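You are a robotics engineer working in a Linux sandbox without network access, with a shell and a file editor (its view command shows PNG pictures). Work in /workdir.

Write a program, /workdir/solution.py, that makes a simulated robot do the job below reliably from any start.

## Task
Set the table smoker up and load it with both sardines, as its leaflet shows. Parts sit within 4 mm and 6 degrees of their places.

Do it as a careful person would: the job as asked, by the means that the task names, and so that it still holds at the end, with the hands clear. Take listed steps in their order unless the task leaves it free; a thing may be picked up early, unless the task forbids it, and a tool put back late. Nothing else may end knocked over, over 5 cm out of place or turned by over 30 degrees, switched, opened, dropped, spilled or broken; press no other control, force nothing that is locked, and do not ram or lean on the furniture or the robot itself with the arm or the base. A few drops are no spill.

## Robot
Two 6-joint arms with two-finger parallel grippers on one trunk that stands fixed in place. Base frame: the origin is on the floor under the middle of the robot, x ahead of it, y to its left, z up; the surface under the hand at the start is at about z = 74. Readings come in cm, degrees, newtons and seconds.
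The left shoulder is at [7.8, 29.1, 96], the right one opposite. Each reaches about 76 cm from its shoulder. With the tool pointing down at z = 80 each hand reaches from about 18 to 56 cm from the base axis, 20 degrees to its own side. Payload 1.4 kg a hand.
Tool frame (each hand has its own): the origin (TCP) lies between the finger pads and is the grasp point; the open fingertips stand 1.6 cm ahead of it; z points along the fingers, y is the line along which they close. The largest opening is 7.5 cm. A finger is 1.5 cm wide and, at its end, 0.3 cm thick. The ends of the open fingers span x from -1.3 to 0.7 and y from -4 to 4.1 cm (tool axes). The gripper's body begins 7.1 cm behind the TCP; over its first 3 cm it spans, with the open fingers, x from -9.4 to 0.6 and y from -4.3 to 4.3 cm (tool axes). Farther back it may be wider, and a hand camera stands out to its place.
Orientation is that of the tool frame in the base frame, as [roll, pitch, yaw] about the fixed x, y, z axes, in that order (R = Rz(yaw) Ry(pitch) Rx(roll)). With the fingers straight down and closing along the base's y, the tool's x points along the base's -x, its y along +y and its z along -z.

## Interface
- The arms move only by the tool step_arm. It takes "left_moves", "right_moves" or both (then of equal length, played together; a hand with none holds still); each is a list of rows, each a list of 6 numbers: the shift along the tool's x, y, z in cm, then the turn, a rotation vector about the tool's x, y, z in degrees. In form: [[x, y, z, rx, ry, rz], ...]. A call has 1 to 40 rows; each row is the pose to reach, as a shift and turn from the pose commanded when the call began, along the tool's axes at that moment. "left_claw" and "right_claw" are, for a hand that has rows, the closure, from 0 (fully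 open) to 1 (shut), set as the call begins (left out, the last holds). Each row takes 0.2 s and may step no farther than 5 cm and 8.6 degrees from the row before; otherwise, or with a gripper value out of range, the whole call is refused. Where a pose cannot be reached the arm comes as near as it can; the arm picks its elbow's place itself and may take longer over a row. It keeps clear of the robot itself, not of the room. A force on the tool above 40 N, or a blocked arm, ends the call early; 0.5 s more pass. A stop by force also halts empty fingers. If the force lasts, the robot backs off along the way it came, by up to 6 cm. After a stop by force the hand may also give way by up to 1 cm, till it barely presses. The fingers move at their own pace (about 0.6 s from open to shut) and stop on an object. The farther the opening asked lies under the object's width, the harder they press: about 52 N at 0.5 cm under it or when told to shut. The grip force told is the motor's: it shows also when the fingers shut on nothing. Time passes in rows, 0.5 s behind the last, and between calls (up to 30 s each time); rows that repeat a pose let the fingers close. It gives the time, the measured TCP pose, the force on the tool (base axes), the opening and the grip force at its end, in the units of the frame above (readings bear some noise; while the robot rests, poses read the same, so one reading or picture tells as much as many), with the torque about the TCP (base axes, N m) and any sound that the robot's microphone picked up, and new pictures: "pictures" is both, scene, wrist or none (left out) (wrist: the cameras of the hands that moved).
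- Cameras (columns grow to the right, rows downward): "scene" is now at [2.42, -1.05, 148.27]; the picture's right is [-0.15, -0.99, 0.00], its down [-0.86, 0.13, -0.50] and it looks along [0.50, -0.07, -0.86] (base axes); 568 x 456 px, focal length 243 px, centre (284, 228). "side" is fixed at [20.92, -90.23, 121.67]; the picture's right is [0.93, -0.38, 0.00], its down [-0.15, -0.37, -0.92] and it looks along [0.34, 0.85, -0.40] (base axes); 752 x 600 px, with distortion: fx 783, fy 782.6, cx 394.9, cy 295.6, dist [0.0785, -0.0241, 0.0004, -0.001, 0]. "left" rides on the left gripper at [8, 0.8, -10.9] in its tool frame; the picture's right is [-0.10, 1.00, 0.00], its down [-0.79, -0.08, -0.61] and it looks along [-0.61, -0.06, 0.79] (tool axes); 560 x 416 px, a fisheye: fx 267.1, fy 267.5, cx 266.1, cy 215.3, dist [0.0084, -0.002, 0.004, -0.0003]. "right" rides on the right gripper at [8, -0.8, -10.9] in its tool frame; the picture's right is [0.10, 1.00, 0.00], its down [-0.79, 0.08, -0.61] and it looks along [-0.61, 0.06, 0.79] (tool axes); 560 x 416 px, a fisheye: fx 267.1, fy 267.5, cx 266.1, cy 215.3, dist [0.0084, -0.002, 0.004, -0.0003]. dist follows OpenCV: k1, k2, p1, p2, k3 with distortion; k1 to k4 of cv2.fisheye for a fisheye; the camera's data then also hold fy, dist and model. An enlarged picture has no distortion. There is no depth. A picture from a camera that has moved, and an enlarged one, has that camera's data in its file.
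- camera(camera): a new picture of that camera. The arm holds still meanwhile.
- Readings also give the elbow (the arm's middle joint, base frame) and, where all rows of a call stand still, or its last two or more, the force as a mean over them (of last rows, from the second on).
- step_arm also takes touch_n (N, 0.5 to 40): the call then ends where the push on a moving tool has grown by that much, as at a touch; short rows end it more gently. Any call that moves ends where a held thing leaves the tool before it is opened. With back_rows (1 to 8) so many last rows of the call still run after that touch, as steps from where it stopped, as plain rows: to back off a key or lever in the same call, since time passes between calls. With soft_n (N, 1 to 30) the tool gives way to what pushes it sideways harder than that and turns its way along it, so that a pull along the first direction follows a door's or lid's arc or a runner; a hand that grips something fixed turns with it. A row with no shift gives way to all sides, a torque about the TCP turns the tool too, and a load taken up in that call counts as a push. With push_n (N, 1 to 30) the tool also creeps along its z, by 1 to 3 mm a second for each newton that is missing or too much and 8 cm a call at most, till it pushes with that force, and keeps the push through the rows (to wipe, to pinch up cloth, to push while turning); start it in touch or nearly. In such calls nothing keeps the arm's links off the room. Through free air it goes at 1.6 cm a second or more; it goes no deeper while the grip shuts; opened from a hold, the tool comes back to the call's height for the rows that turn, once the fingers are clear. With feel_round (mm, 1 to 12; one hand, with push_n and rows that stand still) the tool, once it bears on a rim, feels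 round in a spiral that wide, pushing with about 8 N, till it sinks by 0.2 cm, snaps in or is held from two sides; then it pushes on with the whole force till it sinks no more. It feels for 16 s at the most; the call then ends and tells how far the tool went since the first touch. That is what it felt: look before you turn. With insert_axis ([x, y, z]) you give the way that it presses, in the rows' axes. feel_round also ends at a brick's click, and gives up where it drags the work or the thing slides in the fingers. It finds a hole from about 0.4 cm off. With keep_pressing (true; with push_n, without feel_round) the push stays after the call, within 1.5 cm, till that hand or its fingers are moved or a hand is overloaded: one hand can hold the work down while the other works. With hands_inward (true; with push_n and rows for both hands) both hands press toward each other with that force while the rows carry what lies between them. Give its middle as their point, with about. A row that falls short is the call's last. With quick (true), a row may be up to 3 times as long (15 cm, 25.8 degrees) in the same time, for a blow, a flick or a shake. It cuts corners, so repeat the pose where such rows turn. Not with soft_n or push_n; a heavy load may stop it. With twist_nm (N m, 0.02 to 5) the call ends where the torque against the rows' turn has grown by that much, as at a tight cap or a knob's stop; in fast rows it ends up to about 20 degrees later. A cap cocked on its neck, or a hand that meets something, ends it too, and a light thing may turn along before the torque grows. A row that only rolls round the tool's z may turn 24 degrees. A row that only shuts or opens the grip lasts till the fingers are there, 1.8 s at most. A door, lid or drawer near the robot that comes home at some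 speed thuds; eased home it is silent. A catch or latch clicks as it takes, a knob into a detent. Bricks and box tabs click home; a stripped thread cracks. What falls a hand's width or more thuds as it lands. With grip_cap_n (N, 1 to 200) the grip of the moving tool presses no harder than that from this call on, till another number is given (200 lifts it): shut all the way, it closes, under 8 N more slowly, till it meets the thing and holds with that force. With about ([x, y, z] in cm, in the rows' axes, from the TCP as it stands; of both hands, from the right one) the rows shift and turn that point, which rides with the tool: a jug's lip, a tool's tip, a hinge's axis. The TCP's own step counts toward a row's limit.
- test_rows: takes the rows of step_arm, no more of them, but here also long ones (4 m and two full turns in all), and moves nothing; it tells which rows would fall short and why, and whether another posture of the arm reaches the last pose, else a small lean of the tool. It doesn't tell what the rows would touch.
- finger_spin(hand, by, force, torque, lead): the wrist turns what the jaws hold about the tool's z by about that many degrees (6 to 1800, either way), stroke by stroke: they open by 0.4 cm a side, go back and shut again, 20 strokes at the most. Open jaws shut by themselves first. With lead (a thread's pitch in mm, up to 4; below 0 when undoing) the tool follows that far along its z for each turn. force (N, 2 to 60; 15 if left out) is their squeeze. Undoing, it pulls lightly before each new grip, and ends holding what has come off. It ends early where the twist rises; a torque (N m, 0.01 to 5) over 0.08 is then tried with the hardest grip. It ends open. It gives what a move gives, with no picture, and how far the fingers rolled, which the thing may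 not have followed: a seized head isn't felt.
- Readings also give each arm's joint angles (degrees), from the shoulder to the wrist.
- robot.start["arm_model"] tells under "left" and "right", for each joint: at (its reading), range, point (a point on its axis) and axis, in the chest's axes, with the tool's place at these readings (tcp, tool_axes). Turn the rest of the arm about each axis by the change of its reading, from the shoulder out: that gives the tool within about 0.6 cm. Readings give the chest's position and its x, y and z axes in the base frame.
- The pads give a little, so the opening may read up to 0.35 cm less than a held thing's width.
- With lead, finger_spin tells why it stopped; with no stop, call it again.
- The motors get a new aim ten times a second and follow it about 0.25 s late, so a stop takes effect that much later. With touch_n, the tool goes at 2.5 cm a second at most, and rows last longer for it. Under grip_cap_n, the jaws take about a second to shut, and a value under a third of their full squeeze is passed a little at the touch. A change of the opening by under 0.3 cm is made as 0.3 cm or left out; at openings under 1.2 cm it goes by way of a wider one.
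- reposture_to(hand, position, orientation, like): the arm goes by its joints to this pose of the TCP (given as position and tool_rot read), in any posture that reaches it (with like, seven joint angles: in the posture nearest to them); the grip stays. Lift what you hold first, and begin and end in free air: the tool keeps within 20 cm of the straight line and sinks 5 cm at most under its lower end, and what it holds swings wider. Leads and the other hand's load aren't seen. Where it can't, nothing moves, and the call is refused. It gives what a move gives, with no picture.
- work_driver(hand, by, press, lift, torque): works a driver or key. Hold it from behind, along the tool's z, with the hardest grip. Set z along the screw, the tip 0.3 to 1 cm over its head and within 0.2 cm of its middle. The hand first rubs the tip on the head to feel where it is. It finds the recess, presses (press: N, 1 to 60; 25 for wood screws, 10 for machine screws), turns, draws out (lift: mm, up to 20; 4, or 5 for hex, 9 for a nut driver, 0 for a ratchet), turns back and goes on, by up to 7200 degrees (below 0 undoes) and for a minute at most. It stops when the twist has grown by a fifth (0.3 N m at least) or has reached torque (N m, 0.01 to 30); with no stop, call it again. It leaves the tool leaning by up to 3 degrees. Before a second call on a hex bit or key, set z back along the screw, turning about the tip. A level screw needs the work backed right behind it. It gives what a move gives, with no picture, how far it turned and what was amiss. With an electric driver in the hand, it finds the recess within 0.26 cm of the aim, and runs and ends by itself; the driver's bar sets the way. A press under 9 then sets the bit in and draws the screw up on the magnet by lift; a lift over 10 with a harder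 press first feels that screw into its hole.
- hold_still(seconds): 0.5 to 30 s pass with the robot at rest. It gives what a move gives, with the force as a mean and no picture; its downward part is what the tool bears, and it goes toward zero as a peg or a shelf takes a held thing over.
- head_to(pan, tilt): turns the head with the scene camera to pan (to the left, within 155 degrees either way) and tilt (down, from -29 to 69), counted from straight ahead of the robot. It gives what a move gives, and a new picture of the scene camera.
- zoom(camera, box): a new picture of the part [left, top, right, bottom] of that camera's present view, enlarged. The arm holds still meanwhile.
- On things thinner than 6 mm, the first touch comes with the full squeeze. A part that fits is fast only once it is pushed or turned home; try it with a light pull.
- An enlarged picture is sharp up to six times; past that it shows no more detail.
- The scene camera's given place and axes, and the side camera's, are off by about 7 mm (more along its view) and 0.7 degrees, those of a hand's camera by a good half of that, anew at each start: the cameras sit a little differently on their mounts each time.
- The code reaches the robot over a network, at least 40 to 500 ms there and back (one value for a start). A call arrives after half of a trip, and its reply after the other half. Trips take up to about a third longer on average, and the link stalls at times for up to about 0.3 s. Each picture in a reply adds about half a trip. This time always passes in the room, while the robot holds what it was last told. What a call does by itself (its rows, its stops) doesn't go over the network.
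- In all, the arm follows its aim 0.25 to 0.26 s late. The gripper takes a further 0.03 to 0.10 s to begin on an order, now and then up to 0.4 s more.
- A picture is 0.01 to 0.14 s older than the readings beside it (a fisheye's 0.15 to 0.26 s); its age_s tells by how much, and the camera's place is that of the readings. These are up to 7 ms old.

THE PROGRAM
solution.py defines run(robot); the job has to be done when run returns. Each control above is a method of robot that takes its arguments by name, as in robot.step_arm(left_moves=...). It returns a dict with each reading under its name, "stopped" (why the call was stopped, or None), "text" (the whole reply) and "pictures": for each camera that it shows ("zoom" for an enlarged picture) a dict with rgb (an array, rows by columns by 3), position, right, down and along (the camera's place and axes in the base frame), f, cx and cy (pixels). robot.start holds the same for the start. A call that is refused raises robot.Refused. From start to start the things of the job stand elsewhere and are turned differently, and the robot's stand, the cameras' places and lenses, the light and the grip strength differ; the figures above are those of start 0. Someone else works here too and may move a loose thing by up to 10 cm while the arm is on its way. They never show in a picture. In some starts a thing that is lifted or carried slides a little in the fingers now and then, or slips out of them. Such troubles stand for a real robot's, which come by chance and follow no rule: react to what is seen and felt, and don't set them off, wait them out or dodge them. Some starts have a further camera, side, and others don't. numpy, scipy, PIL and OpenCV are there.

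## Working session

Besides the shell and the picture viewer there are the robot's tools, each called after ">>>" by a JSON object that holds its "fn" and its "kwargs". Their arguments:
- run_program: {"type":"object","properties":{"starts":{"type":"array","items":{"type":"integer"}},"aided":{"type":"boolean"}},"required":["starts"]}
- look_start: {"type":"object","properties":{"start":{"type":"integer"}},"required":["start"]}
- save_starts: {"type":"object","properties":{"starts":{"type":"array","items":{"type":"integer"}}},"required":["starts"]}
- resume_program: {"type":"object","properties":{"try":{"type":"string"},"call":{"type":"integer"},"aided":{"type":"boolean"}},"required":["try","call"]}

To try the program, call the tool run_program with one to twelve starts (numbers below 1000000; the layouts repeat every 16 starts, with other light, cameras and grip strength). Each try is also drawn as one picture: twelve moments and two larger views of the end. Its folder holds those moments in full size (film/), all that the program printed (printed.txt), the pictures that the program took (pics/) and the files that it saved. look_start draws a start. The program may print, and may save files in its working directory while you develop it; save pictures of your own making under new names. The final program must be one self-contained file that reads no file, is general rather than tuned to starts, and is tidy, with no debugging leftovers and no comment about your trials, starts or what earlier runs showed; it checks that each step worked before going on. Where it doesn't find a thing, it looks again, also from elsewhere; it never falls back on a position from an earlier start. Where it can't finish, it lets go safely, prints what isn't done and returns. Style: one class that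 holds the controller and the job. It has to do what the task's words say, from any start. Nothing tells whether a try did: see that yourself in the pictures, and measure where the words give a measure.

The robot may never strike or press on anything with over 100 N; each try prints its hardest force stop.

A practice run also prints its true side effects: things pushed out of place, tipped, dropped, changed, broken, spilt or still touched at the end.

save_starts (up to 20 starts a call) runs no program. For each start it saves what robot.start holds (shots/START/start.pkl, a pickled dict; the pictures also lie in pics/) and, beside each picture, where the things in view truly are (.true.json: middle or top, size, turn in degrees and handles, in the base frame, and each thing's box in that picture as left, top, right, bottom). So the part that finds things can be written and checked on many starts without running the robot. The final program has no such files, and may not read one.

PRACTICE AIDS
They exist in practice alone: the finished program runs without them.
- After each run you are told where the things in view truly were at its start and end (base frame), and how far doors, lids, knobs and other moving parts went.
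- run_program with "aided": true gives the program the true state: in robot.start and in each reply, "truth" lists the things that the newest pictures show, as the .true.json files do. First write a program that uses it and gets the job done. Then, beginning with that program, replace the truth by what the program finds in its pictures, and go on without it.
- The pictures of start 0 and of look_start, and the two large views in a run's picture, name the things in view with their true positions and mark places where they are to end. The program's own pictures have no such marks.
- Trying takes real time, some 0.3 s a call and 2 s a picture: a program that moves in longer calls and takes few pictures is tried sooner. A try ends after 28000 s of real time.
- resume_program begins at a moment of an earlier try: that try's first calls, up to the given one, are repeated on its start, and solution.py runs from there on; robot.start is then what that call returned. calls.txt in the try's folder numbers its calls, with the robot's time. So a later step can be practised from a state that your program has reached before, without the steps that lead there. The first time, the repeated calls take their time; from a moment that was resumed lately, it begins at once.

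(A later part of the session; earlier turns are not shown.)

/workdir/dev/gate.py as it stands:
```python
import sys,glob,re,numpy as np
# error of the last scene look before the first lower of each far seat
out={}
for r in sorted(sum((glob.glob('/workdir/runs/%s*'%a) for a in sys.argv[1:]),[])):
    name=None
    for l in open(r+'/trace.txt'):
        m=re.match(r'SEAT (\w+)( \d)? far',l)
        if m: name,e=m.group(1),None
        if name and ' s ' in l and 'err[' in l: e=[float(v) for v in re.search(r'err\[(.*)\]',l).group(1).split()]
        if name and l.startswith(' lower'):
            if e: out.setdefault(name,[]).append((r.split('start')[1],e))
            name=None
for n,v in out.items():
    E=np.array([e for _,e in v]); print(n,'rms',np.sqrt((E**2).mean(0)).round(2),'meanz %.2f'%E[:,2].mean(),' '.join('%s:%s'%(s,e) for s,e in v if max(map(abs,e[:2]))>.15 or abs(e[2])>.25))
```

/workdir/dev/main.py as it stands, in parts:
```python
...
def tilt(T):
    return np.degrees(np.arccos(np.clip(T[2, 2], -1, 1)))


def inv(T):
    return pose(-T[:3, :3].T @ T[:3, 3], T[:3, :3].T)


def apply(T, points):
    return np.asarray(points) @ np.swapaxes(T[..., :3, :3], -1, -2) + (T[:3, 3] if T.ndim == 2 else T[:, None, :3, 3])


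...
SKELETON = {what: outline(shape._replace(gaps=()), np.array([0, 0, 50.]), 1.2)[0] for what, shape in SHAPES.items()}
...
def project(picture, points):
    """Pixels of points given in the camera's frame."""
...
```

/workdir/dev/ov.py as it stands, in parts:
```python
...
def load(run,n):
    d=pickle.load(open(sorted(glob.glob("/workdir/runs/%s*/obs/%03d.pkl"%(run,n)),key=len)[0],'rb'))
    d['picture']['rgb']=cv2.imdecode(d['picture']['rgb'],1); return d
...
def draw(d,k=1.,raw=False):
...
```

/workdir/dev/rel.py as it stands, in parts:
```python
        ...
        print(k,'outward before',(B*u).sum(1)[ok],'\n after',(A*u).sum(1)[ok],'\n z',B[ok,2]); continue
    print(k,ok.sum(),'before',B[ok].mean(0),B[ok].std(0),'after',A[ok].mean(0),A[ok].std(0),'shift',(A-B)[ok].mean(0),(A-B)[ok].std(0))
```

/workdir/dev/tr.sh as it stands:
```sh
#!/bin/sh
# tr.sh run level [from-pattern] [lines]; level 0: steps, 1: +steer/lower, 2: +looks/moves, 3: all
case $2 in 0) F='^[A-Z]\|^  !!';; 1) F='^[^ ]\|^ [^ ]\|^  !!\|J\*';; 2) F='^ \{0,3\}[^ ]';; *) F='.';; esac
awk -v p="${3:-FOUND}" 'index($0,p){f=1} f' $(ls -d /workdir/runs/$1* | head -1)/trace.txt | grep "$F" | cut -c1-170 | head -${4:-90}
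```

>>> {"fn": "run_program", "kwargs": {"starts": [28,29,30,31,32,33,34,35], "aided": true}}

```text
start 28: the program ran to its end; ended at 897 s after 514 calls; force stops 0; side effects: none; picture: runs/019_start28/film.png
truly, at the start (base frame, cm): smoker stand middle [55.0, -5.6, 77.7], turned -99.0 degrees; spirit burner middle [41.8, -15.8, 75.8], turned -71.0 degrees; smoke pan middle [53.1, 23.1, 77.9], turned -73.0 degrees; wood chip cup middle [32.6, -17.0, 75.0], turned -137.0 degrees; drip plate middle [62.9, -29.6, 75.7], turned -110.0 degrees; wire rack middle [42.0, -32.1, 75.5], turned -93.0 degrees; sardine middle [34.2, 1.5, 75.2], turned -92.0 degrees; sardine middle [39.8, 1.3, 75.2], turned -92.0 degrees; smoker lid middle [33.6, 24.1, 75.9], turned -72.0 degrees; sardine tray middle [37.0, 1.4, 74.4], turned -92.0 degrees; wall clamp middle [37.4, -48.3, 76.5], turned 0.0 degrees; end wall middle [42.2, -49.0, 78.5], turned -90.0 degrees
truly, at the end (base frame, cm): smoker stand middle [49.3, -10.8, 77.7], turned -99.0 degrees; spirit burner middle [49.2, -10.8, 76.4], turned -19.0 degrees; smoke pan middle [49.2, -10.8, 84.1], turned -99.0 degrees; wood chip cup middle [49.3, -10.8, 81.6], turned -88.0 degrees; drip plate middle [49.3, -10.8, 82.3], turned -99.0 degrees; wire rack middle [49.1, -10.9, 85.7], turned -99.0 degrees; sardine middle [52.2, -11.2, 85.4], turned -95.0 degrees; sardine middle [46.4, -10.5, 85.4], turned -101.0 degrees; smoker lid middle [49.2, -10.8, 89.2], turned -99.0 degrees; wall clamp middle [37.4, -48.3, 76.5], turned 0.0 degrees; end wall middle [42.2, -49.0, 78.5], turned -90.0 degrees; wall clamp middle [37.4, -58.7, 76.5], turned 0.0 degrees; long wall middle [47.0, -53.5, 78.5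], turned -90.0 degrees; end wall middle [42.2, -58.0, 78.5], turned -90.0 degrees; draining rack middle [44.6, -53.5, 75.0], turned -90.0 degrees; long wall middle [51.8, -53.5, 78.5], turned -90.0 degrees
done 8 looks 232 real 1561 [(178, 'pan is not where it was'), (892, 'The smoker is set up and loaded.')]

start 29: the program ran to its end; ended at 1280 s after 580 calls; force stops 0; side effects: none; picture: runs/019_start29/film.png
truly, at the start (base frame, cm): smoker stand middle [52.0, 4.6, 77.7], turned -98.0 degrees; spirit burner middle [48.1, -12.6, 75.8], turned 22.0 degrees; smoke pan middle [51.3, 29.4, 77.9], turned -86.0 degrees; wood chip cup middle [29.2, -7.1, 75.0], turned -95.0 degrees; drip plate middle [63.0, -30.8, 75.7], turned -72.0 degrees; wire rack middle [36.1, -23.5, 75.5], turned -84.0 degrees; sardine middle [32.4, 5.9, 75.2], turned -90.0 degrees; sardine middle [38.0, 5.9, 75.2], turned -90.0 degrees; smoker lid middle [35.5, 26.5, 75.9], turned -91.0 degrees; sardine tray middle [35.2, 5.9, 74.4], turned -90.0 degrees; table smoker leaflet middle [75.9, 14.3, 87.3], turned -97.0 degrees; wall clamp middle [37.4, -43.3, 76.5], turned 0.0 degrees
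truly, at the end (base frame, cm): smoker stand middle [48.6, -3.5, 77.7], turned -113.0 degrees; spirit burner middle [48.5, -3.5, 76.4], turned 104.0 degrees; smoke pan middle [48.7, -3.6, 84.1], turned -113.0 degrees; wood chip cup middle [48.8, -3.6, 81.6], turned 179.0 degrees; drip plate middle [48.8, -3.7, 82.3], turned 67.0 degrees; wire rack middle [48.8, -3.5, 85.7], turned -113.0 degrees; sardine middle [51.2, -4.6, 85.4], turned -112.0 degrees; sardine middle [46.1, -2.6, 85.4], turned -112.0 degrees; smoker lid middle [48.7, -3.7, 89.2], turned -112.0 degrees; wall clamp middle [37.4, -43.3, 76.5], turned 0.0 degrees; end wall middle [42.2, -44.0, 78.5], turned -90.0 degrees; wall clamp middle [37.4, -53.7, 76.5], turned 0.0 degrees; end wall middle [42.2, -53.0, 78.5], turned -90.0 degrees; long wall middle [47.0, -48.5, 78.5], turned -90.0 degrees; draining rack middle [44.6, -48.5, 75.0], turned -90.0 degrees; long wall middle [51.8, -48.5, 78.5], turned -90.0 degrees
done 8 looks 251 real 1947 [(519, 'plate is not where it was'), (560, 'put plate'), (782, 'right  10 (right hand): held thing left tool; '), (842, 'right  5 (right hand): held thing left tool; c'), (1270, 'The smoker is set up and loaded.')]

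start 30: the program ran to its end; ended at 882 s after 488 calls; force stops 0; side effects: none; picture: runs/019_start30/film.png
truly, at the start (base frame, cm): smoker stand middle [52.0, -6.0, 77.7], turned -84.0 degrees; spirit burner middle [40.6, -16.3, 75.8], turned -90.0 degrees; smoke pan middle [55.3, 18.1, 77.9], turned -79.0 degrees; wood chip cup middle [33.3, -21.1, 75.0], turned 170.0 degrees; drip plate middle [55.0, -25.6, 75.7], turned 171.0 degrees; wire rack middle [34.9, -35.8, 75.5], turned -25.0 degrees; sardine middle [32.1, -2.1, 75.2], turned -90.0 degrees; sardine middle [37.7, -2.1, 75.2], turned -90.0 degrees; smoker lid middle [35.3, 17.3, 75.9], turned -89.0 degrees; sardine tray middle [34.9, -2.1, 74.4], turned -90.0 degrees
truly, at the end (base frame, cm): smoker stand middle [50.6, -6.5, 77.7], turned -99.0 degrees; spirit burner middle [50.7, -6.4, 76.4], turned -84.0 degrees; smoke pan middle [50.7, -6.6, 84.1], turned -99.0 degrees; wood chip cup middle [50.8, -6.5, 81.6], turned -140.0 degrees; drip plate middle [50.7, -6.5, 82.3], turned -98.0 degrees; wire rack middle [50.7, -6.5, 85.7], turned 82.0 degrees; sardine middle [53.5, -6.9, 85.4], turned -98.0 degrees; sardine middle [47.9, -6.1, 85.4], turned -98.0 degrees; smoker lid middle [50.7, -6.6, 89.2], turned -99.0 degrees; wall clamp middle [37.4, -53.3, 76.5], turned 0.0 degrees; end wall middle [42.2, -54.0, 78.5], turned -90.0 degrees; long wall middle [47.0, -58.5, 78.5], turned -90.0 degrees; wall clamp middle [37.4, -63.7, 76.5], turned 0.0 degrees; end wall middle [42.2, -63.0, 78.5], turned -90.0 degrees; draining rack middle [44.6, -58.5, 75.0], turned -90.0 degrees; long wall middle [51.8, -58.5, 78.5], turned -90.0 degrees
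done 8 looks 208 real 1443 [(876, 'The smoker is set up and loaded.')]

start 31: the program ran to its end; ended at 1155 s after 558 calls; force stops 0; side effects: none; picture: runs/019_start31/film.png
truly, at the start (base frame, cm): smoker stand middle [54.2, 1.4, 77.7], turned -180.0 degrees; spirit burner middle [43.1, -11.6, 75.8], turned 19.0 degrees; smoke pan middle [52.1, 24.0, 77.9], turned -92.0 degrees; wood chip cup middle [31.8, -11.1, 75.0], turned 33.0 degrees; drip plate middle [54.1, -24.7, 75.7], turned -82.0 degrees; wire rack middle [36.2, -29.5, 75.5], turned -65.0 degrees; sardine middle [29.6, 5.5, 75.2], turned -90.0 degrees; sardine middle [35.2, 5.5, 75.2], turned -90.0 degrees; smoker lid middle [33.9, 25.5, 75.9], turned -93.0 degrees; wall clamp middle [37.4, -48.3, 76.5], turned 0.0 degrees; sardine tray middle [32.4, 5.5, 74.4], turned -90.0 degrees; end wall middle [42.2, -49.0, 78.5], turned -90.0 degrees; wall clamp middle [37.4, -58.7, 76.5], turned 0.0 degrees; end wall middle [42.2, -58.0, 78.5], turned -90.0 degrees; long wall middle [47.0, -53.5, 78.5], turned -90.0 degrees; draining rack middle [44.6, -53.5, 75.0], turned -90.0 degrees
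truly, at the end (base frame, cm): smoker stand middle [44.8, -5.8, 77.7], turned -106.0 degrees; spirit burner middle [44.9, -5.7, 76.4], turned 100.0 degrees; smoke pan middle [44.9, -5.8, 84.1], turned -106.0 degrees; wood chip cup middle [44.9, -5.7, 81.6], turned -7.0 degrees; drip plate middle [44.8, -5.8, 82.3], turned -106.0 degrees; wire rack middle [44.9, -5.8, 85.7], turned 74.0 degrees; sardine middle [47.6, -6.7, 85.4], turned -106.0 degrees; sardine middle [42.1, -5.1, 85.4], turned -106.0 degrees; smoker lid middle [44.8, -5.9, 89.2], turned -106.0 degrees; wall clamp middle [37.4, -48.3, 76.5], turned 0.0 degrees; end wall middle [42.2, -49.0, 78.5], turned -90.0 degrees; wall clamp middle [37.4, -58.7, 76.5], turned 0.0 degrees; long wall middle [47.0, -53.5, 78.5], turned -90.0 degrees; end wall middle [42.2, -58.0, 78.5], turned -90.0 degrees; draining rack middle [44.6, -53.5, 75.0], turned -90.0 degrees; long wall middle [51.8, -53.5, 78.5], turned -90.0 degrees
done 8 looks 246 real 1762 [(378, 'right  8 (right hand): held thing left tool; c'), (561, 'right  5 (right hand): held thing left tool; c'), (1147, 'The smoker is set up and loaded.')]

start 32: the program ran to its end; ended at 1233 s after 767 calls; force stops 0; side effects: none; picture: runs/019_start32/film.png
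truly, at the start (base frame, cm): smoker stand middle [54.5, -3.8, 77.7], turned 105.0 degrees; spirit burner middle [42.4, -20.0, 75.8], turned -109.0 degrees; smoke pan middle [58.3, 24.1, 77.9], turned -1.0 degrees; wood chip cup middle [30.6, -17.7, 75.0], turned -75.0 degrees; drip plate middle [55.8, -34.2, 75.7], turned -70.0 degrees; wire rack middle [38.6, -34.7, 75.5], turned 91.0 degrees; sardine middle [34.7, -3.1, 75.2], turned -87.0 degrees; sardine middle [40.3, -2.8, 75.2], turned -87.0 degrees; smoker lid middle [36.7, 19.3, 75.9], turned -96.0 degrees; sardine tray middle [37.5, -3.0, 74.4], turned -87.0 degrees
truly, at the end (base frame, cm): smoker stand middle [51.0, -14.2, 77.7], turned 75.0 degrees; spirit burner middle [51.0, -14.1, 76.4], turned -48.0 degrees; smoke pan middle [51.2, -14.1, 84.1], turned -105.0 degrees; wood chip cup middle [51.2, -14.2, 81.6], turned -25.0 degrees; drip plate middle [51.4, -13.9, 82.3], turned -105.0 degrees; wire rack middle [51.0, -14.1, 85.7], turned -105.0 degrees; sardine middle [54.1, -14.6, 85.4], turned -101.0 degrees; sardine middle [48.5, -13.3, 85.4], turned -105.0 degrees; smoker lid middle [51.1, -14.0, 89.2], turned -105.0 degrees; wall clamp middle [37.4, -53.3, 76.5], turned 0.0 degrees; end wall middle [42.2, -54.0, 78.5], turned -90.0 degrees; long wall middle [47.0, -58.5, 78.5], turned -90.0 degrees; wall clamp middle [37.4, -63.7, 76.5], turned 0.0 degrees; end wall middle [42.2, -63.0, 78.5], turned -90.0 degrees; draining rack middle [44.6, -58.5, 75.0], turned -90.0 degrees; long wall middle [51.8, -58.5, 78.5], turned -90.0 degrees
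done 8 looks 326 real 2074 [(201, 'put pan'), (459, 'reseat cup'), (930, 'reseat pan'), (1038, 'reseat sardine 1'), (1229, 'The smoker is set up and loaded.')]

start 33: the program ran to its end; ended at 772 s after 476 calls; force stops 0; side effects: none; picture: runs/019_start33/film.png
truly, at the start (base frame, cm): smoker stand middle [51.6, 5.2, 77.7], turned -83.0 degrees; spirit burner middle [38.2, -6.0, 75.8], turned -178.0 degrees; smoke pan middle [47.6, 28.9, 77.9], turned -88.0 degrees; wood chip cup middle [30.9, -6.2, 75.0], turned -163.0 degrees; drip plate middle [57.3, -21.0, 75.7], turned 109.0 degrees; wire rack middle [39.1, -19.8, 75.5], turned -176.0 degrees; sardine middle [27.9, 9.9, 75.2], turned -86.0 degrees; sardine middle [33.5, 10.3, 75.2], turned -86.0 degrees; smoker lid middle [28.1, 34.5, 75.9], turned -85.0 degrees; sardine tray middle [30.7, 10.1, 74.4], turned -86.0 degrees; wall clamp middle [32.4, -38.3, 76.5], turned 0.0 degrees; end wall middle [37.2, -39.0, 78.5], turned -90.0 degrees
truly, at the end (base frame, cm): smoker stand middle [43.5, 0.0, 77.7], turned -98.0 degrees; spirit burner middle [43.5, 0.1, 76.4], turned -111.0 degrees; smoke pan middle [43.6, 0.0, 84.1], turned -98.0 degrees; wood chip cup middle [43.6, -0.1, 81.6], turned -67.0 degrees; drip plate middle [43.8, -0.1, 82.3], turned 82.0 degrees; wire rack middle [43.6, 0.2, 85.7], turned -98.0 degrees; sardine middle [46.2, -0.2, 85.4], turned -98.0 degrees; sardine middle [40.7, 0.3, 85.4], turned -98.0 degrees; smoker lid middle [43.6, -0.1, 89.2], turned -98.0 degrees; wall clamp middle [32.4, -38.3, 76.5], turned 0.0 degrees; end wall middle [37.2, -39.0, 78.5], turned -90.0 degrees; wall clamp middle [32.4, -48.7, 76.5], turned 0.0 degrees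; end wall middle [37.2, -48.0, 78.5], turned -90.0 degrees; long wall middle [42.0, -43.5, 78.5], turned -90.0 degrees; draining rack middle [39.6, -43.5, 75.0], turned -90.0 degrees; long wall middle [46.8, -43.5, 78.5], turned -90.0 degrees
done 8 looks 208 real 1353 [(768, 'The smoker is set up and loaded.')]

start 34: the program ran to its end; ended at 987 s after 580 calls; force stops 0; side effects: none; picture: runs/019_start34/film.png
truly, at the start (base frame, cm): smoker stand middle [50.1, -5.3, 77.7], turned 116.0 degrees; spirit burner middle [35.4, -12.3, 75.8], turned -86.0 degrees; smoke pan middle [45.0, 23.3, 77.9], turned -99.0 degrees; wood chip cup middle [27.3, -11.8, 75.0], turned -71.0 degrees; drip plate middle [52.0, -28.1, 75.7], turned -163.0 degrees; wire rack middle [31.6, -31.2, 75.5], turned -115.0 degrees; sardine middle [26.3, 1.8, 75.2], turned -90.0 degrees; sardine middle [31.9, 1.8, 75.2], turned -90.0 degrees; smoker lid middle [28.2, 21.9, 75.9], turned -84.0 degrees; sardine tray middle [29.1, 1.8, 74.4], turned -90.0 degrees; wall clamp middle [32.4, -48.3, 76.5], turned 0.0 degrees; end wall middle [37.2, -49.0, 78.5], turned -90.0 degrees; table smoker leaflet middle [74.0, -7.1, 87.3], turned -95.0 degrees
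truly, at the end (base frame, cm): smoker stand middle [42.9, -5.3, 77.7], turned 87.0 degrees; spirit burner middle [42.8, -5.3, 76.4], turned -44.0 degrees; smoke pan middle [43.0, -5.3, 84.1], turned 87.0 degrees; wood chip cup middle [42.9, -5.3, 81.6], turned -147.0 degrees; drip plate middle [43.0, -5.5, 82.3], turned -93.0 degrees; wire rack middle [42.9, -5.3, 85.7], turned -93.0 degrees; sardine middle [40.1, -5.3, 85.4], turned -93.0 degrees; sardine middle [45.8, -5.5, 85.4], turned -93.0 degrees; smoker lid middle [43.1, -5.3, 89.2], turned -93.0 degrees; wall clamp middle [32.4, -48.3, 76.5], turned 0.0 degrees; end wall middle [37.2, -49.0, 78.5], turned -90.0 degrees; long wall middle [42.0, -53.5, 78.5], turned -90.0 degrees; end wall middle [37.2, -58.0, 78.5], turned -90.0 degrees; wall clamp middle [32.4, -58.7, 76.5], turned 0.0 degrees; draining rack middle [39.6, -53.5, 75.0], turned -90.0 degrees; long wall middle [46.8, -53.5, 78.5], turned -90.0 degrees
done 8 looks 252 real 1619 [(190, 'left  10 (left hand): held thing left tool; co'), (429, 'reseat cup'), (493, 'reseat cup'), (982, 'The smoker is set up and loaded.')]

start 35: the program ran to its end; ended at 879 s after 507 calls; force stops 0; side effects: none; picture: runs/019_start35/film.png
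truly, at the start (base frame, cm): smoker stand middle [47.2, 4.9, 77.7], turned -94.0 degrees; spirit burner middle [48.2, -11.1, 75.8], turned 172.0 degrees; smoke pan middle [52.1, 30.2, 77.9], turned 82.0 degrees; wood chip cup middle [57.3, -15.6, 75.0], turned 163.0 degrees; drip plate middle [40.2, -23.9, 75.7], turned 94.0 degrees; wire rack middle [26.2, -21.5, 75.5], turned -98.0 degrees; sardine middle [28.1, -1.2, 75.2], turned -100.0 degrees; sardine middle [33.6, -2.2, 75.2], turned -100.0 degrees; smoker lid middle [34.4, 29.5, 75.9], turned 73.0 degrees; sardine tray middle [30.9, -1.7, 74.4], turned -100.0 degrees; wall clamp middle [32.4, -43.3, 76.5], turned 0.0 degrees
truly, at the end (base frame, cm): smoker stand middle [47.2, 4.9, 77.7], turned -94.0 degrees; spirit burner middle [47.3, 4.8, 76.4], turned -130.0 degrees; smoke pan middle [47.3, 4.8, 84.1], turned 86.0 degrees; wood chip cup middle [47.3, 4.9, 81.6], turned 104.0 degrees; drip plate middle [47.5, 4.7, 82.3], turned 86.0 degrees; wire rack middle [47.3, 4.7, 85.7], turned -95.0 degrees; sardine middle [44.6, 5.0, 85.4], turned -95.0 degrees; sardine middle [50.2, 4.7, 85.4], turned -94.0 degrees; smoker lid middle [47.4, 4.7, 89.2], turned 86.0 degrees; wall clamp middle [32.4, -43.3, 76.5], turned 0.0 degrees; end wall middle [37.2, -44.0, 78.5], turned -90.0 degrees; wall clamp middle [32.4, -53.7, 76.5], turned 0.0 degrees; long wall middle [42.0, -48.6, 78.5], turned -90.0 degrees; end wall middle [37.2, -53.0, 78.5], turned -90.0 degrees; draining rack middle [39.6, -48.5, 75.0], turned -90.0 degrees; long wall middle [46.8, -48.6, 78.5], turned -90.0 degrees
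done 8 looks 220 real 1425 [(188, 'cup is not where it was'), (330, 'left  5 (left hand): held thing left tool; com'), (394, 'fingers do not get round plate'), (874, 'The smoker is set up and loaded.')]
```

```bash
cd /workdir; ls runs/019_start32 | head -20; cat runs/019_start32/printed.txt | cut -c1-300; ls runs/019_start32/film | head -20; sh dev/tr.sh 019_start32 0 FOUND 60 | cut -c1-120
```

```text
calls.txt
film
film.png
moves.pkl
obs
pics
printed.txt
solution.py
tape.pkl
trace.txt
done 8 looks 326 real 2074 [(201, 'put pan'), (459, 'reseat cup'), (930, 'reseat pan'), (1038, 'reseat sardine 1'), (1229, 'The smoker is set up and loaded.')]
00_0s.png
01_34s.png
02_71s.png
03_148s.png
04_221s.png
05_310s.png
06_429s.png
07_592s.png
08_769s.png
09_948s.png
10_1110s.png
11_1233s.png
FOUND sta[55 -4]105 pan[59 24]-1 lid[37 19]84 pla[56 -35]110 bur[43 -21]-0 tra[38 -3]93 sar[35 -4]-87 sar[41 -3]-87 rac[
PICK burner right lean 25 [0.0 0.0 1.8] side 120 t=4
SEAT burner far [55.1 -4.2 74.6] strain 0.0
SEATED burner [.10 .01 .03 .00] true [0.0 0.1 0.0 0.0 0.0] err[-.04 -.00 .01 -.00]
PICK stand right lean 25 [0.0 0.0 0.9] side -165 t=88
ARRANGED [55.1 -4.1] 105 -> [51.6 -14.6] 75
PICK pan left lean 25 [0.0 -5.7 6.6] side 178 t=165
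PUT pan [54.0 8.0 74.0] -100
PICK pan right lean 40 [0.0 -5.7 6.6] side -100 t=232
SEAT pan far [51.5 -14.6 80.2] strain 0.0
SEATED pan [.21 .00 .22 .34] true [0.1 -0.1 -0.0 0.0 0.0] err[-.00 -.09 .00 -.34]
PICK cup right lean 20 [0.0 0.0 1.4] side 120 t=317
SEAT cup far [51.7 -14.5 80.6] strain 0.0
PICK cup right lean 20 [0.0 0.0 1.4] side 165 t=430
SEAT cup NEAR [51.7 -14.6 80.6] strain 0.0
SEATED cup [.12 .00 .01 .00] true [0.1 -0.1 0.0 0.0 0.0] err[-.02 .00 .00 .00]
PICK plate right lean 20 [0.0 0.0 3.0] side -160 t=507
SEAT plate far [51.7 -14.5 80.6] strain 0.0
SEATED plate [.19 .01 .10 .19] true [-0.2 0.1 0.0 0.0 0.0] err[.07 -.08 .01 .19]
PICK rack right lean 25 [0.0 0.0 2.0] side 91 t=613
SEAT rack far [51.7 -14.5 84.3] strain 0.0
SEATED rack [.18 .01 .23 .33] true [0.0 -0.1 -0.0 0.0 0.0] err[.01 -.09 .06 -.33]
PICK sardine 1 right lean 30 [-1.2 0.0 0.8] side -86 t=793
SEAT sardine 1 far [54.4 -15.2 84.7] strain 0.1
UNSEATED pan [.70 .01 .31 .10] true [0.1 -0.2 -0.0 0.0 0.0] err[-.78 -.04 .01 -.10]
UNSEATED pan [.70 .01 .31 .10] true [0.1 -0.2 -0.0 0.0 0.0] err[-.78 -.04 .01 -.10]
PICK pan right lean 10 [0.0 -5.7 6.6] side -105 t=900
SEAT pan NEAR [51.4 -14.5 80.2] strain 0.0
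SEATED pan [.23 .01 .09 .00] true [0.1 -0.2 -0.0 0.0 0.0] err[-.03 -.03 .01 -.00]
PICK sardine 1 right lean 30 [-1.2 0.0 0.8] side -107 t=981
SEAT sardine 1 NEAR [54.4 -15.1 84.7] strain 0.1
SEATED sardine 1 [.20 .02 .04 3.91] true [-0.3 2.9 -0.0 4.0 0.0] err[.15 .05 .07 -.09]
PICK sardine 2 right lean 15 [-1.2 0.0 0.8] side -87 t=1070
SEAT sardine 2 far [48.9 -13.7 84.7] strain 0.0
SEATED sardine 2 [.02 .01 .07 .48] true [-0.1 -2.8 -0.0 0.0 0.0] err[.05 .00 .06 .48]
PICK lid right lean 35 [0.0 0.0 2.7] side -126 t=1151
SEAT lid far [51.6 -14.4 87.3] strain 0.0
SEATED lid [.15 .01 .41 .14] true [-0.1 -0.1 0.1 0.0 0.0] err[-.06 .07 -.04 .14]
TROUBLE The smoker is set up and loaded.
END
```

```bash
cd /workdir/dev; sh tr.sh 019_start32 2 "SEAT sardine 1 far" 48 | cut -c1-150 | grep -v "^  move"; sh tr.sh 019_start32 2 "SEAT cup far" 42 | cut -c1-150 | tail -22
```

```text
SEAT sardine 1 far [54.4 -15.2 84.7] strain 0.1
   #218 r sar1*56 pan*70 [.02 -.01 -.00][0.1 0.3 0.3] 
   #219 s pan*83 sta*86 sar1J*83 handJ* [.28 -.16 -.13][-10.1 7.7 3.0] err[-.04 .07 .04]-6.4
   #220 r sar1*59 pan*66 [-.19 -.18 .72][-7.5 4.1 -5.0] 
   #221 s pan*84 sta*86 [.00 .00 -.00][0.0 0.0 0.0] err[.36 .02 -.39]0.5
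   #222 r sar1*62 lid 44 pan*67 [-.03 .04 -.09][-0.2 -0.4 -0.4] 
   #223 s pan*83 sta*85 [.00 .00 -.00][0.0 0.0 0.0] err[.35 .03 -.37]0.9
   #224 r sar1*66 lid 43 pan*70 [-.01 .01 -.04][-0.1 -0.1 -0.2] 
   #225 s pan*84 sta*86 [.00 .00 -.00][0.0 0.0 0.0] err[.39 .07 -.30]0.4
 steer sardine 1 5 [-.05 .07] side 0.11 z[-.05 .22]
 lower sardine 1 2.4 7 [-.08 .10] side 0.13 z[-.08 -.01] F [2 0 1]
   #226 r sar1*73 lid 17 pan*59 [-.01 -.02 .01][0.2 -0.2 -0.2] 
   #227 s pan*84 sta*87 [-.05 .01 .03][-0.1 -0.2 0.1] err[.40 .05 -.09]0.2
 lower sardine 1 0.8 3 [.01 .03] side 0.03 z[-.21 -.16] F [-4 -1 1]
   #228 r sar1*74 panJ*83 [-.01 -.01 -.01][0.2 -0.1 -0.1] 
   #229 s pan*63 sta*80 [-.01 -.03 -.00][-0.1 -0.1 0.0] err[-.26 -.00 -.22]0.1
   #230 r sar1*81 panJ*77 [-.01 -.00 -.00][0.0 -0.1 -0.1] 
   #231 s pan*60 sta*80 sar1*52 [-.05 -.02 .01][-0.1 -0.1 -0.0] err[-.37 .07 -.24]0.2
   #232 r sar1*81 pan*72 [-.01 -.00 -.00][-0.0 -0.2 -0.2] 
   #233 s pan*61 sta*81 sar1*55 [-.00 -.03 -.00][-0.1 0.0 0.0] err[-.38 -.00 -.21]-0.1
 steer sardine 1 4 [.12 .01] side 0.13 z[-.04 .07]
 lower sardine 1 0.1 2 [-.06 .05] side 0.08 z[-.31 -.24] F [-3 -1 0]
   #234 r sar1*91 pan*74 [-.00 .00 -.01][-0.1 -0.0 -0.1] 
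   #235 s pan*59 sta*79 [-.01 -.02 -.01][0.0 0.0 -0.0] err[-.39 -.02 -.19]0.1
  grip right 3.3 -> 3.3 0.0
   #236 r lid 33 sar1*87 [.09 -.01 -.05][-0.6 -2.8 1.2] 
   #237 s   
   #238 s   
   #239 s pan*66 sta*80 sar1J*84 [-.39 -.14 .06][-3.6 -0.4 -0.2] err[-.67 .10 -.07]0.3
   #240 s sar2*92 [-.00 -.00 -.00][0.0 -0.0 -0.0] 
UNSEATED pan [.70 .01 .31 .10] true [0.1 -0.2 -0.0 0.0 0.0] err[-.78 -.04 .01 -.10]
UNSEATED pan [.70 .01 .31 .10] true [0.1 -0.2 -0.0 0.0 0.0] err[-.78 -.04 .01 -.10]
PICK pan right lean 10 [0.0 -5.7 6.6] side -105 t=900
  grip right 3.0 -> 2.99 0.0
   #241 r lid 40 pan*72 [-.21 .41 -.36][0.7 0.8 -1.3] 
   #242 r sta 21 pan*70 [-.09 .01 -.06][0.1 -0.1 -0.3] 
   #243 r pan*66 [.13 .03 .01][0.1 -0.1 0.0] 
 steer right 1 [-.12 .02] side 0.13 z[.10 .11]
 lower right 0.1 5 [-.01 .02] side 0.07 z[-.04 .09] F [-2 -2 2]
   #244 r pan*78 [-.12 .02 -.09][0.2 -0.3 -0.2] 
  grip right 0.0 -> 0.29 51.6
   #97 r pan*79 sta*76 [.00 .00 .00][0.0 0.0 -0.0] 
   #98 s pan*84 sta*84 [-.00 -.00 -.00][0.0 -0.0 -0.0] err[.02 -.00 -.18]0.0
  grip right 5.4 -> 5.39 0.0
  move r 12 dq [0.0 -1.0 -10.6 11.7 -0.0 0.0] qerr [-0.0 0.3 1.2 -0.6 -0.1 -0.1] err [-.27 -.14 -.78] F [-9 -4 -1]
   #99 r cup*70 [.03 -.02 -.02][-0.2 0.2 0.6] 
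  move r 25 dq [-36.0 -51.6 56.8 3.1 10.1 -49.7] qerr [-0.2 -0.8 -0.6 0.6 -0.3 0.0] err [-.03 -.15 .56] F [5 -1 1]
   #100 s   
   #101 s   
   #102 s sar2*83 [-.00 -.00 -.00][0.0 -0.0 -0.0] 
   #103 s pan*82 sta*83 cup*72 [-.00 .01 -.01][0.1 0.0 -0.0] err[.07 -.06 .05]0.0
   #104 s pan*82 sta*85 cup*72 [-.00 .01 -.01][0.1 0.1 -0.1] err[.07 -.07 .05]0.0
PICK cup right lean 20 [0.0 0.0 1.4] side 165 t=430
  move r 24 dq [36.7 51.8 -60.3 0.1 -10.5 50.1] qerr [-0.0 -0.6 0.8 -0.4 0.2 -0.0] err [-.07 -.01 .13] F [10 3 2]
  grip right 6.4 -> 6.4 0.0
   #105 r cup*68 [.17 -.10 -.06][-0.4 0.2 0.1] 
  move r 9 dq [0.3 -0.2 12.0 -11.9 -0.2 -0.1] qerr [-0.1 0.6 -1.2 0.7 0.0 -0.1] err [.18 -.04 .04] F [1 0 3]
   #106 r cup*73 [.06 -.03 .07][0.1 0.1 -0.2] 
   #107 r cup*79 [.05 -.01 -.02][0.2 -0.0 0.2] 
 steer right 1 [.07 .12] side 0.15 z[-.14 -.11]
 lower right 0.1 3 [-.02 .04] side 0.05 z[-.05 -.00] F [1 -1 3]
   #108 r  [-.04 .03 .01][0.1 -0.1 -0.1] 
  grip right 0.0 -> 4.42 14.1
```

```bash
cd /workdir/dev; export OMP_NUM_THREADS=1; python ov.py 019_start32 a.png c3 k.85 227 228 239 219 220 104
```

```text
(no output)
```

View /workdir/v/a.png

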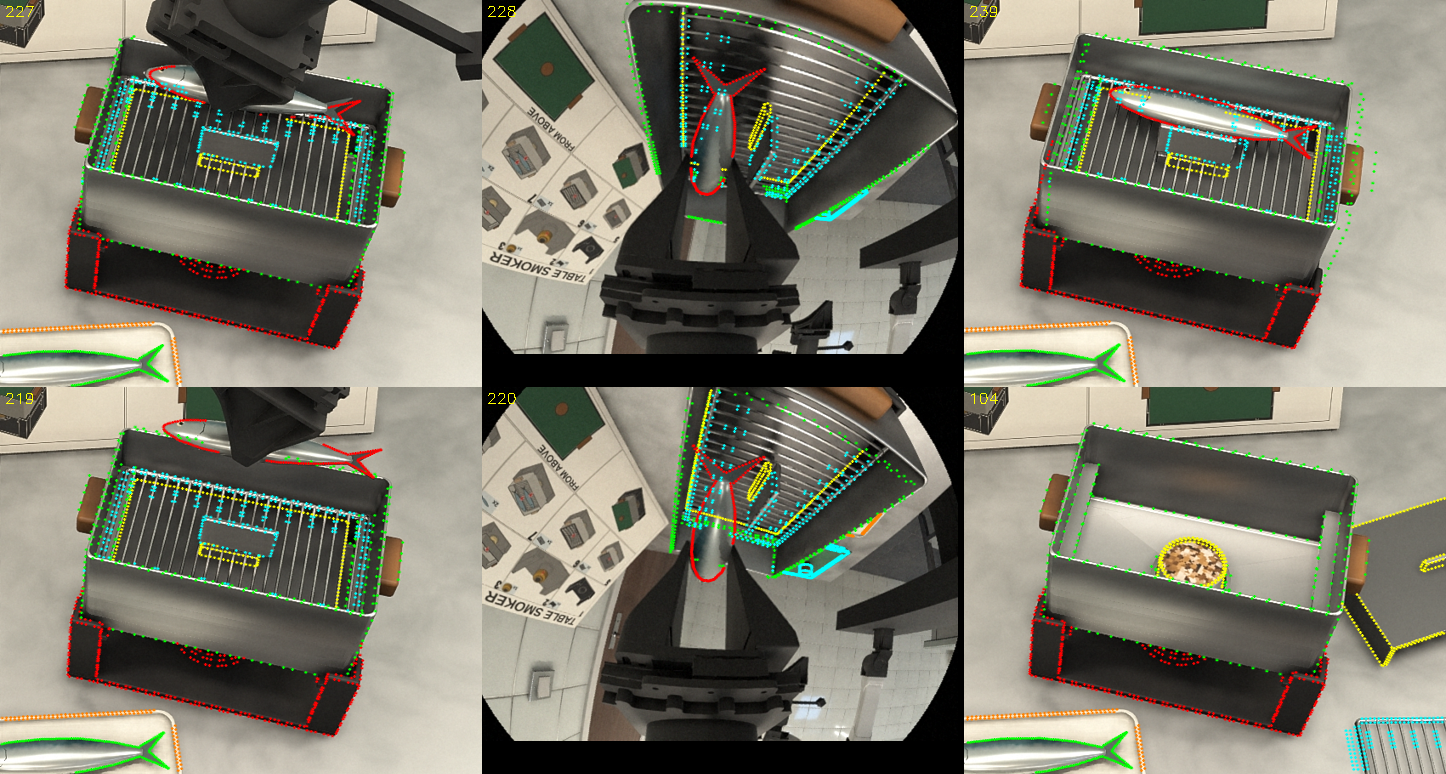

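```bash
cd /workdir/dev; export OMP_NUM_THREADS=1; cat > rl.py <<'E'
"""rl.py run a b n0 n1 : pose of a in b after each look"""
from ov import *
np.set_printoptions(precision=2,suppress=True,linewidth=200)
r,a,b=sys.argv[1:4]
for n in range(int(sys.argv[4]),int(sys.argv[5])+1):
    d=load(r,n); T=inv(d['after'][b])@d['after'][a]; print(n,d['camera'][0],T[:3,3],'tilt %.1f'%tilt(T),T[:2,2]*57)
E
python rl.py 019_start32 cup pan 91 104; sh tr.sh 019_start34 2 "SEAT cup far" 90 | cut -c1-130 | grep -v "^  move" | tail -62 | grep -n "cup\|grip" | tail -44
```

```text
91 r [-0.08  0.28  6.87] tilt 2.3 [-1.45  1.78]
92 s [-0.08  0.28  6.87] tilt 2.3 [-1.45  1.77]
93 r [ 0.12 -0.15  1.45] tilt 6.8 [-3.61  5.69]
94 s [ 0.12 -0.15  1.45] tilt 6.8 [-3.62  5.69]
95 r [-0.01  0.14  2.02] tilt 5.9 [-3.3   4.83]
96 s [-0.01  0.14  2.02] tilt 5.7 [-3.35  4.6 ]
97 r [ 0.07 -0.1   0.53] tilt 6.0 [-3.36  4.97]
98 s [ 0.07 -0.1   0.53] tilt 6.0 [-3.36  4.97]
99 r [ 0.01 -0.17  0.46] tilt 5.7 [-2.6  5. ]
100 s [ 0.01 -0.17  0.46] tilt 5.7 [-2.6  5. ]
101 s [ 0.   -0.17  0.46] tilt 5.3 [-2.37  4.72]
102 s [ 0.   -0.17  0.46] tilt 5.3 [-2.37  4.72]
103 s [ 0.   -0.18  0.46] tilt 5.2 [-2.4   4.58]
104 s [ 0.   -0.19  0.46] tilt 5.2 [-2.47  4.49]
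1:   #84 r cup*61 pan*71 sta*91 [.00 .00 -.00][0.2 0.0 0.0] 
3:   #86 r cup*57 pan*73 sta*92 [.00 .00 .00][0.1 0.0 0.0] 
5: steer cup 4 [.09 .02] side 0.10 z[-.15 -.15]
6: lower cup 0.0 3 [.09 .05] side 0.11 z[.13 .13] F [-2 -0 -0]
9:  grip right 5.4 -> 5.43 0.0
10:   #90 r cup*61 [-.04 -.02 -.03][-1.0 -0.0 0.2] 
13:   #93 s pan*87 sta*86 cup*62 [-.00 .00 -.00][0.2 -0.1 0.1] err[.07 -.03 .09]0.0
14:   #94 s pan*87 sta*86 cup*63 [-.00 .00 -.01][0.1 -0.0 0.0] err[.07 -.03 .09]0.0
15:PICK cup right lean 20 [0.0 0.0 1.4] side 178 t=400
16:  grip right 6.4 -> 6.42 0.0
17:   #95 r cup*62 [.16 -.17 .04][-0.2 -0.1 -0.1] 
18:   #96 r cup*66 [.08 -.03 -.00][0.2 0.1 -0.3] 
23:  grip right 0.0 -> 4.41 14.8
25:SEAT cup NEAR [42.9 -5.2 80.6] strain 0.0
28:   #102 r cup*56 pan*73 sta*91 [-.01 .02 -.01][0.5 0.0 -0.0] 
30: steer cup 4 [.01 -.03] side 0.03 z[.20 .20]
31: lower cup 0.0 7 [.15 .07] side 0.17 z[-.03 -.03] F [-6 -4 4]
34:  grip right 5.4 -> 5.43 0.0
35:   #106 r cup*64 [-.08 .10 -.06][-1.0 -0.1 0.3] 
38:   #109 s pan*85 sta*85 cup*68 [-.02 .02 .01][0.4 -0.4 0.5] err[.12 -.16 .09]0.0
39:   #110 s pan*86 sta*83 cup*68 [-.01 .01 .00][0.2 -0.2 0.3] err[.12 -.17 .08]0.0
40:PICK cup right lean 20 [0.0 0.0 1.4] side 177 t=465
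41:  grip right 6.4 -> 6.42 0.0
42:   #111 r cup*67 [-.00 -.16 .03][-0.1 -0.1 -0.1] 
48:  grip right 0.0 -> 4.41 15.0
50:SEAT cup NEAR [42.9 -5.2 80.6] strain 0.0
57: steer cup 3 [-.00 -.00] side 0.00 z[-.07 -.07]
58: lower cup 0.0 6 [.05 -.04] side 0.06 z[.15 .15] F [-6 -4 4]
61:  grip right 5.4 -> 5.43 0.0
62:   #124 r cup*67 [-.18 -.17 -.23][-0.7 0.2 0.5] 
```

```bash
cd /workdir/dev; export OMP_NUM_THREADS=1; sh tr.sh 019_start32 3 "#92 s" 26 | cut -c1-130;  python rl.py 019_start34 cup pan 80 94
```

```text
   #92 s pan*77 sta*83 [.00 .00 -.00][0.0 -0.0 -0.0] err[.02 .13 -.13]0.0
     drive r 3 dq [0.0 0.0 0.0 0.6 0.2 0.0] qerr [0.0 0.0 0.1 -0.3 -0.1 0.1] err [.10 .05 -.04] F [-0 -0 1]
      -> [-.12 -.05] side 0.13 z[-.05 -.05] 
     drive r 3 dq [0.0 0.0 0.0 0.3 0.0 -0.1] qerr [-0.0 0.1 -0.1 -0.1 0.3 -0.2] err [.05 .06 -.01] F [-4 -1 0]
      -> [-.06 -.07] side 0.10 z[-.07 -.07] 
     drive r 3 dq [0.0 0.7 0.0 0.0 -0.3 0.6] qerr [-0.0 0.2 -0.0 0.3 0.0 0.1] err [-.12 -.03 -.12] F [-5 -3 -1]
      -> [.15 .03] side 0.15 z[-.11 -.11] 
     drive r 3 dq [0.0 0.0 0.0 -0.4 0.0 -0.4] qerr [0.0 0.4 -0.2 0.5 -0.1 0.0] err [-.18 -.08 -.26] F [-8 -2 -2]
      -> [.19 .09] side 0.21 z[-.37 -.37] stall
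     drive r 3 dq [0.0 -0.5 0.0 -0.3 0.0 0.2] qerr [-0.0 0.2 0.4 -0.4 0.0 -0.0] err [-.01 -.02 -.32] F [5 3 -0]
      -> [.01 .02] side 0.02 z[-.31 -.31] 
     drive r 3 dq [0.0 0.7 0.0 -0.3 0.0 0.2] qerr [-0.0 -0.2 -0.3 -0.1 -0.1 -0.0] err [.19 .02 .28] F [-4 -0 1]
      -> [-.22 -.02] side 0.22 z[.30 .30] 
     drive r 3 dq [0.0 0.3 0.0 0.3 0.2 -0.2] qerr [0.0 0.0 0.0 0.1 0.1 0.0] err [-.09 .01 -.04] F [-2 -0 1]
      -> [.09 -.02] side 0.09 z[-.03 -.03] 
     drive r 3 dq [0.0 0.7 0.0 -0.5 -0.1 0.0] qerr [-0.0 -0.2 -0.1 -0.2 -0.0 -0.1] err [.13 .03 .16] F [-2 -1 1]
      -> [-.15 -.03] side 0.15 z[.17 .17] 
     drive r 3 dq [0.0 0.2 0.0 0.2 0.0 0.3] qerr [-0.0 -0.1 0.2 -0.4 -0.2 -0.1] err [.11 -.04 -.00] F [1 0 1]
      -> [-.14 .05] side 0.15 z[.01 .01] 
     drive r 3 dq [0.0 0.0 0.0 0.0 0.5 -1.3] qerr [0.0 0.1 -0.1 0.4 0.1 0.2] err [-.16 -.01 -.03] F [-3 -0 -0]
      -> [.12 -.00] side 0.12 z[-.03 -.03] 
     drive r 3 dq [0.0 0.7 0.0 -0.5 -0.3 0.8] qerr [-0.0 0.1 -0.1 0.2 -0.1 -0.2] err [-.04 -.08 -.00] F [-4 -2 1]
      -> [.04 .08] side 0.09 z[.01 .01] 
     drive r 3 dq [0.0 0.7 0.0 -0.4 0.0 0.8] qerr [0.0 0.1 0.1 -0.1 -0.2 0.0] err [-.02 -.06 -.12] F [-4 -1 1]
      -> [.01 .08] side 0.08 z[-.10 -.10] 
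     drive r 3 dq [0.0 0.7 0.0 -0.5 0.2 -0.2] qerr [-0.0 -0.1 -0.0 -0.1 0.2 0.0] err [.05 .05 .08] F [-3 -1 1]
80 r [-0.09  0.21  6.84] tilt 1.3 [-0.52  1.23]
81 s [-0.09  0.21  6.84] tilt 1.3 [-0.51  1.23]
82 r [ 0.13 -0.06  1.72] tilt 5.7 [-2.83  4.89]
83 s [ 0.12 -0.11  1.73] tilt 5.7 [-2.92  4.86]
84 r [ 0.06 -0.14  1.73] tilt 5.8 [-2.64  5.17]
85 s [ 0.05 -0.15  1.73] tilt 5.8 [-2.68  5.14]
86 r [ 0.04 -0.09  1.75] tilt 5.8 [-2.64  5.08]
87 s [ 0.03 -0.09  1.75] tilt 5.8 [-2.68  5.07]
88 r [0.09 0.05 0.67] tilt 6.3 [-3.37  5.27]
89 s [0.08 0.03 0.67] tilt 6.3 [-3.44  5.21]
90 r [ 0.   -0.1   0.51] tilt 5.8 [-3.29  4.74]
91 s [ 0.01 -0.11  0.5 ] tilt 5.8 [-3.41  4.6 ]
92 s [ 0.01 -0.11  0.5 ] tilt 5.6 [-3.33  4.46]
93 s [ 0.   -0.12  0.5 ] tilt 5.4 [-3.2   4.27]
94 s [ 0.   -0.12  0.5 ] tilt 5.3 [-3.17  4.18]
```

```bash
cd /workdir/dev; export OMP_NUM_THREADS=1; sed -i "s/'before',B\[ok\].mean(0),B\[ok\].std(0),'after',A\[ok\].mean(0),A\[ok\].std(0),'shift',(A-B)\[ok\].mean(0),(A-B)\[ok\].std(0))/'before',B[ok].mean(0),B[ok].std(0),'after',A[ok].mean(0),A[ok].std(0)); k in('pan','plate') and print('   bx',B[ok,0],'\\\\n   ax',A[ok,0],'\\\\n   bz',B[ok,2])/" rel.py; python rel.py 018 019; python gate.py 019; sh tr.sh 019_start35 2 "SEAT plate far" 60 | grep -v "^  move" | cut -c1-130 | tail -32
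```

```text
burner 16 before [-0.04  0.02  0.11] [0.07 0.06 0.09] after [-0.05  0.01  0.  ] [0.08 0.07 0.  ]
pan 17 before [ 0.15 -0.07  0.29] [0.07 0.08 0.07] after [ 0.09 -0.04 -0.  ] [0.04 0.07 0.  ]
   bx [0.1 0.1 0.3 0.2 0.1 0.2 0.2 0.1 0.  0.1 0.2 0.2 0.1 0.2 0.1 0.2 0.1] 
   ax [0.1 0.1 0.1 0.1 0.1 0.1 0.1 0.1 0.  0.1 0.1 0.1 0.1 0.2 0.  0.1 0.1] 
   bz [0.3 0.3 0.4 0.2 0.3 0.2 0.3 0.4 0.2 0.4 0.3 0.2 0.3 0.2 0.3 0.3 0.3]
cup 22 before [0.01 0.04 0.18] [0.11 0.07 0.12] after [0.01 0.02 0.  ] [0.08 0.07 0.  ]
plate 18 before [0.12 0.01 0.18] [0.1  0.13 0.12] after [0.14 0.02 0.  ] [0.1  0.14 0.  ]
   bx [ 0.2  0.2  0.2  0.1  0.   0.1  0.2  0.3  0.1  0.2  0.2  0.1  0.  -0.1  0.1  0.2  0.   0.1] 
   ax [ 0.2  0.2  0.2  0.2  0.   0.2  0.2  0.3  0.1  0.2  0.2  0.1  0.  -0.1  0.2  0.2  0.   0.2] 
   bz [0.2 0.2 0.  0.4 0.2 0.3 0.1 0.3 0.3 0.3 0.  0.1 0.2 0.1 0.  0.1 0.1 0.3]
rack 17 before [ 0.08 -0.04  0.12] [0.08 0.11 0.08] after [ 0.04 -0.04 -0.05] [0.08 0.1  0.  ]
sardine outward before [2.8  2.8  2.93 2.81 2.91 2.81 2.71 2.81 3.11 2.91 2.9  2.88 2.82 2.94 2.91 2.79 2.62 2.86 2.79 2.93 3.01 2.92 2.82 2.81 2.74 2.84 2.82 2.92 2.96 2.82 2.81 2.91 2.81 2.9  2.9  2.71] 
 after [2.7  2.6  2.63 2.61 2.91 2.41 2.71 2.71 2.61 2.71 2.5  2.78 2.59 2.82 2.82 2.5  2.62 2.86 2.56 3.03 2.81 2.69 2.78 2.81 2.74 2.84 2.88 2.82 2.93 2.82 2.6  2.91 2.81 2.8  2.9  2.71] 
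 z [ 0.05  0.05  0.15  0.25  0.05  0.05 -0.05 -0.05 -0.05 -0.05 -0.05  0.35 -0.05  0.15  0.05  0.15 -0.05  0.05  0.25  0.15  0.15  0.05  0.15  0.05  0.05  0.15  0.05  0.15  0.25  0.05  0.05  0.15  0.05
  0.05 -0.05 -0.05]
lid 16 before [ 0.04 -0.06  0.15] [0.09 0.08 0.09] after [ 0.03 -0.06  0.05] [0.08 0.06 0.  ]
burner rms [0.07 0.08 0.08] meanz -0.07 
pan rms [0.04 0.07 0.13] meanz 0.07 
cup rms [0.12 0.2  0.1 ] meanz -0.07 28:[0.13, -0.26, -0.07] 29:[0.13, -0.31, -0.18] 31:[0.27, -0.2, -0.06] 34:[0.01, 0.23, -0.17] 35:[-0.06, -0.21, 0.02]
plate rms [0.04 0.06 0.2 ] meanz 0.15 29:[-0.03, 0.04, 0.28] 34:[-0.05, -0.01, 0.44]
rack rms [0.05 0.06 0.23] meanz 0.21 29:[0.02, 0.04, 0.36] 33:[0.0, 0.05, 0.29] 34:[0.02, -0.03, 0.26]
sardine rms [0.12 0.06 0.14] meanz 0.08 30:[-0.25, -0.06, 0.02] 32:[0.39, 0.07, -0.3]
lid rms [0.07 0.15 0.1 ] meanz 0.01 31:[0.01, -0.18, 0.04] 32:[-0.09, 0.22, -0.07] 34:[0.04, -0.27, 0.24]
   #112 s pan*71 sta*80 pla*57 [-.00 -.00 .00][0.0 -0.0 -0.0] err[-.02 .16 .05]-0.2
 lower plate 0.8 4 [.28 .24] side 0.37 z[-.59 .15] F [-3 -1 0]
   #113 r pan*90 sta*75 [-.00 -.00 -.00][-0.0 0.0 0.0] 
   #114 s pan*70 sta*79 pla*56 [-.00 -.00 .00][0.0 -0.0 -0.0] err[.02 .11 -.01]-0.2
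 steer plate 1 [.07 .11] side 0.15 z[-.29 .27]
 lower plate 0.1 1 [.06 .11] side 0.17 z[-.19 .44] F [-3 -1 0]
   #115 r pan*91 sta*79 [.00 -.00 -.00][-0.0 -0.0 -0.0] 
   #116 s pan*70 sta*81 pla*54 [-.00 -.00 .00][0.0 -0.0 -0.0] err[.01 .08 -.06]-0.2
  grip right 5.0 -> 5.02 0.0
   #117 r pla*93 [.11 -.13 -.09][-1.5 0.6 0.8] 
   #118 s   
   #119 s   
   #120 s pan*86 sta*89 pla*97 [-.00 -.01 .01][-0.0 0.1 0.1] err[.03 .24 .13]0.0
   #121 s pan*85 sta*87 [-.00 .00 .00][-0.0 -0.0 -0.0] err[-.01 .04 .01]0.0
   #122 s pla*96 pan*86 sta*87 [.00 -.00 .00][-0.0 0.0 0.0] err[.03 .15 .02]-0.0
SEATED plate [.07 .02 .05 .04] true [-0.1 -0.2 0.0 0.0 0.0] err[.03 .15 .02 -.04]
PICK rack left lean 30 [0.0 0.0 2.0] side 82 t=506
  grip left 2.8 -> 2.83 0.1
   #123 l rac*72 [-.15 -.17 -1.34][-0.6 -1.4 -3.0] 
   #124 l rac*71 [.12 -.06 .16][0.1 -0.1 -0.2] 
   #125 l rac*71 [.07 .13 .05][-0.1 0.1 0.1] 
 steer left 3 [-.01 -.12] side 0.14 z[-.26 -.20]
 lower left 0.1 4 [-.12 .09] side 0.16 z[-.12 -.09] F [1 0 2]
   #126 l rac*67 [-.26 -.10 .03][0.4 -0.2 -0.6] 
  grip left 0.0 -> 0.34 56.5
   #127 l rac*70 [-.01 .00 .08][0.9 0.0 -0.8] 
SEAT rack far [47.4 5.1 84.3] strain 0.0
   #128 l rac*67 [-.01 -.09 .05][-0.6 0.1 0.4] 
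   #129 s pan*90 sta*85 rac*88 [-.00 -.31 -.18][0.2 -0.2 0.3] err[.02 -.07 .07]0.3
   #130 l rac*69 [-.01 -.07 .01][0.3 0.0 0.1] 
   #131 s pan*90 sta*87 rac*85 [-.10 -.12 -.04][0.0 0.0 -0.1] err[-.03 -.00 .03]0.3
   #132 l rac*73 pan*22 [-.00 -.03 .02][0.0 0.1 0.1] 
```

```bash
cd /workdir/dev; export OMP_NUM_THREADS=1; python - <<'E'
from ov import *
d=load('019_start35',122); a=draw(d,2.6); b=draw(d,2.6,True)
P=project(d['picture'],apply(d['after']['pan'],SKELETON['pan']))*2.6; lo=np.maximum(P.min(0).astype(int)-10,0); hi=P.max(0).astype(int)+10
hi[1]=lo[1]+int((hi[1]-lo[1])*.8)
cv2.imwrite('/workdir/v/a.png',np.vstack([x[lo[1]:hi[1],lo[0]:hi[0]] for x in (a,b)])[...,::-1])
E
```

```text
(no output)
```

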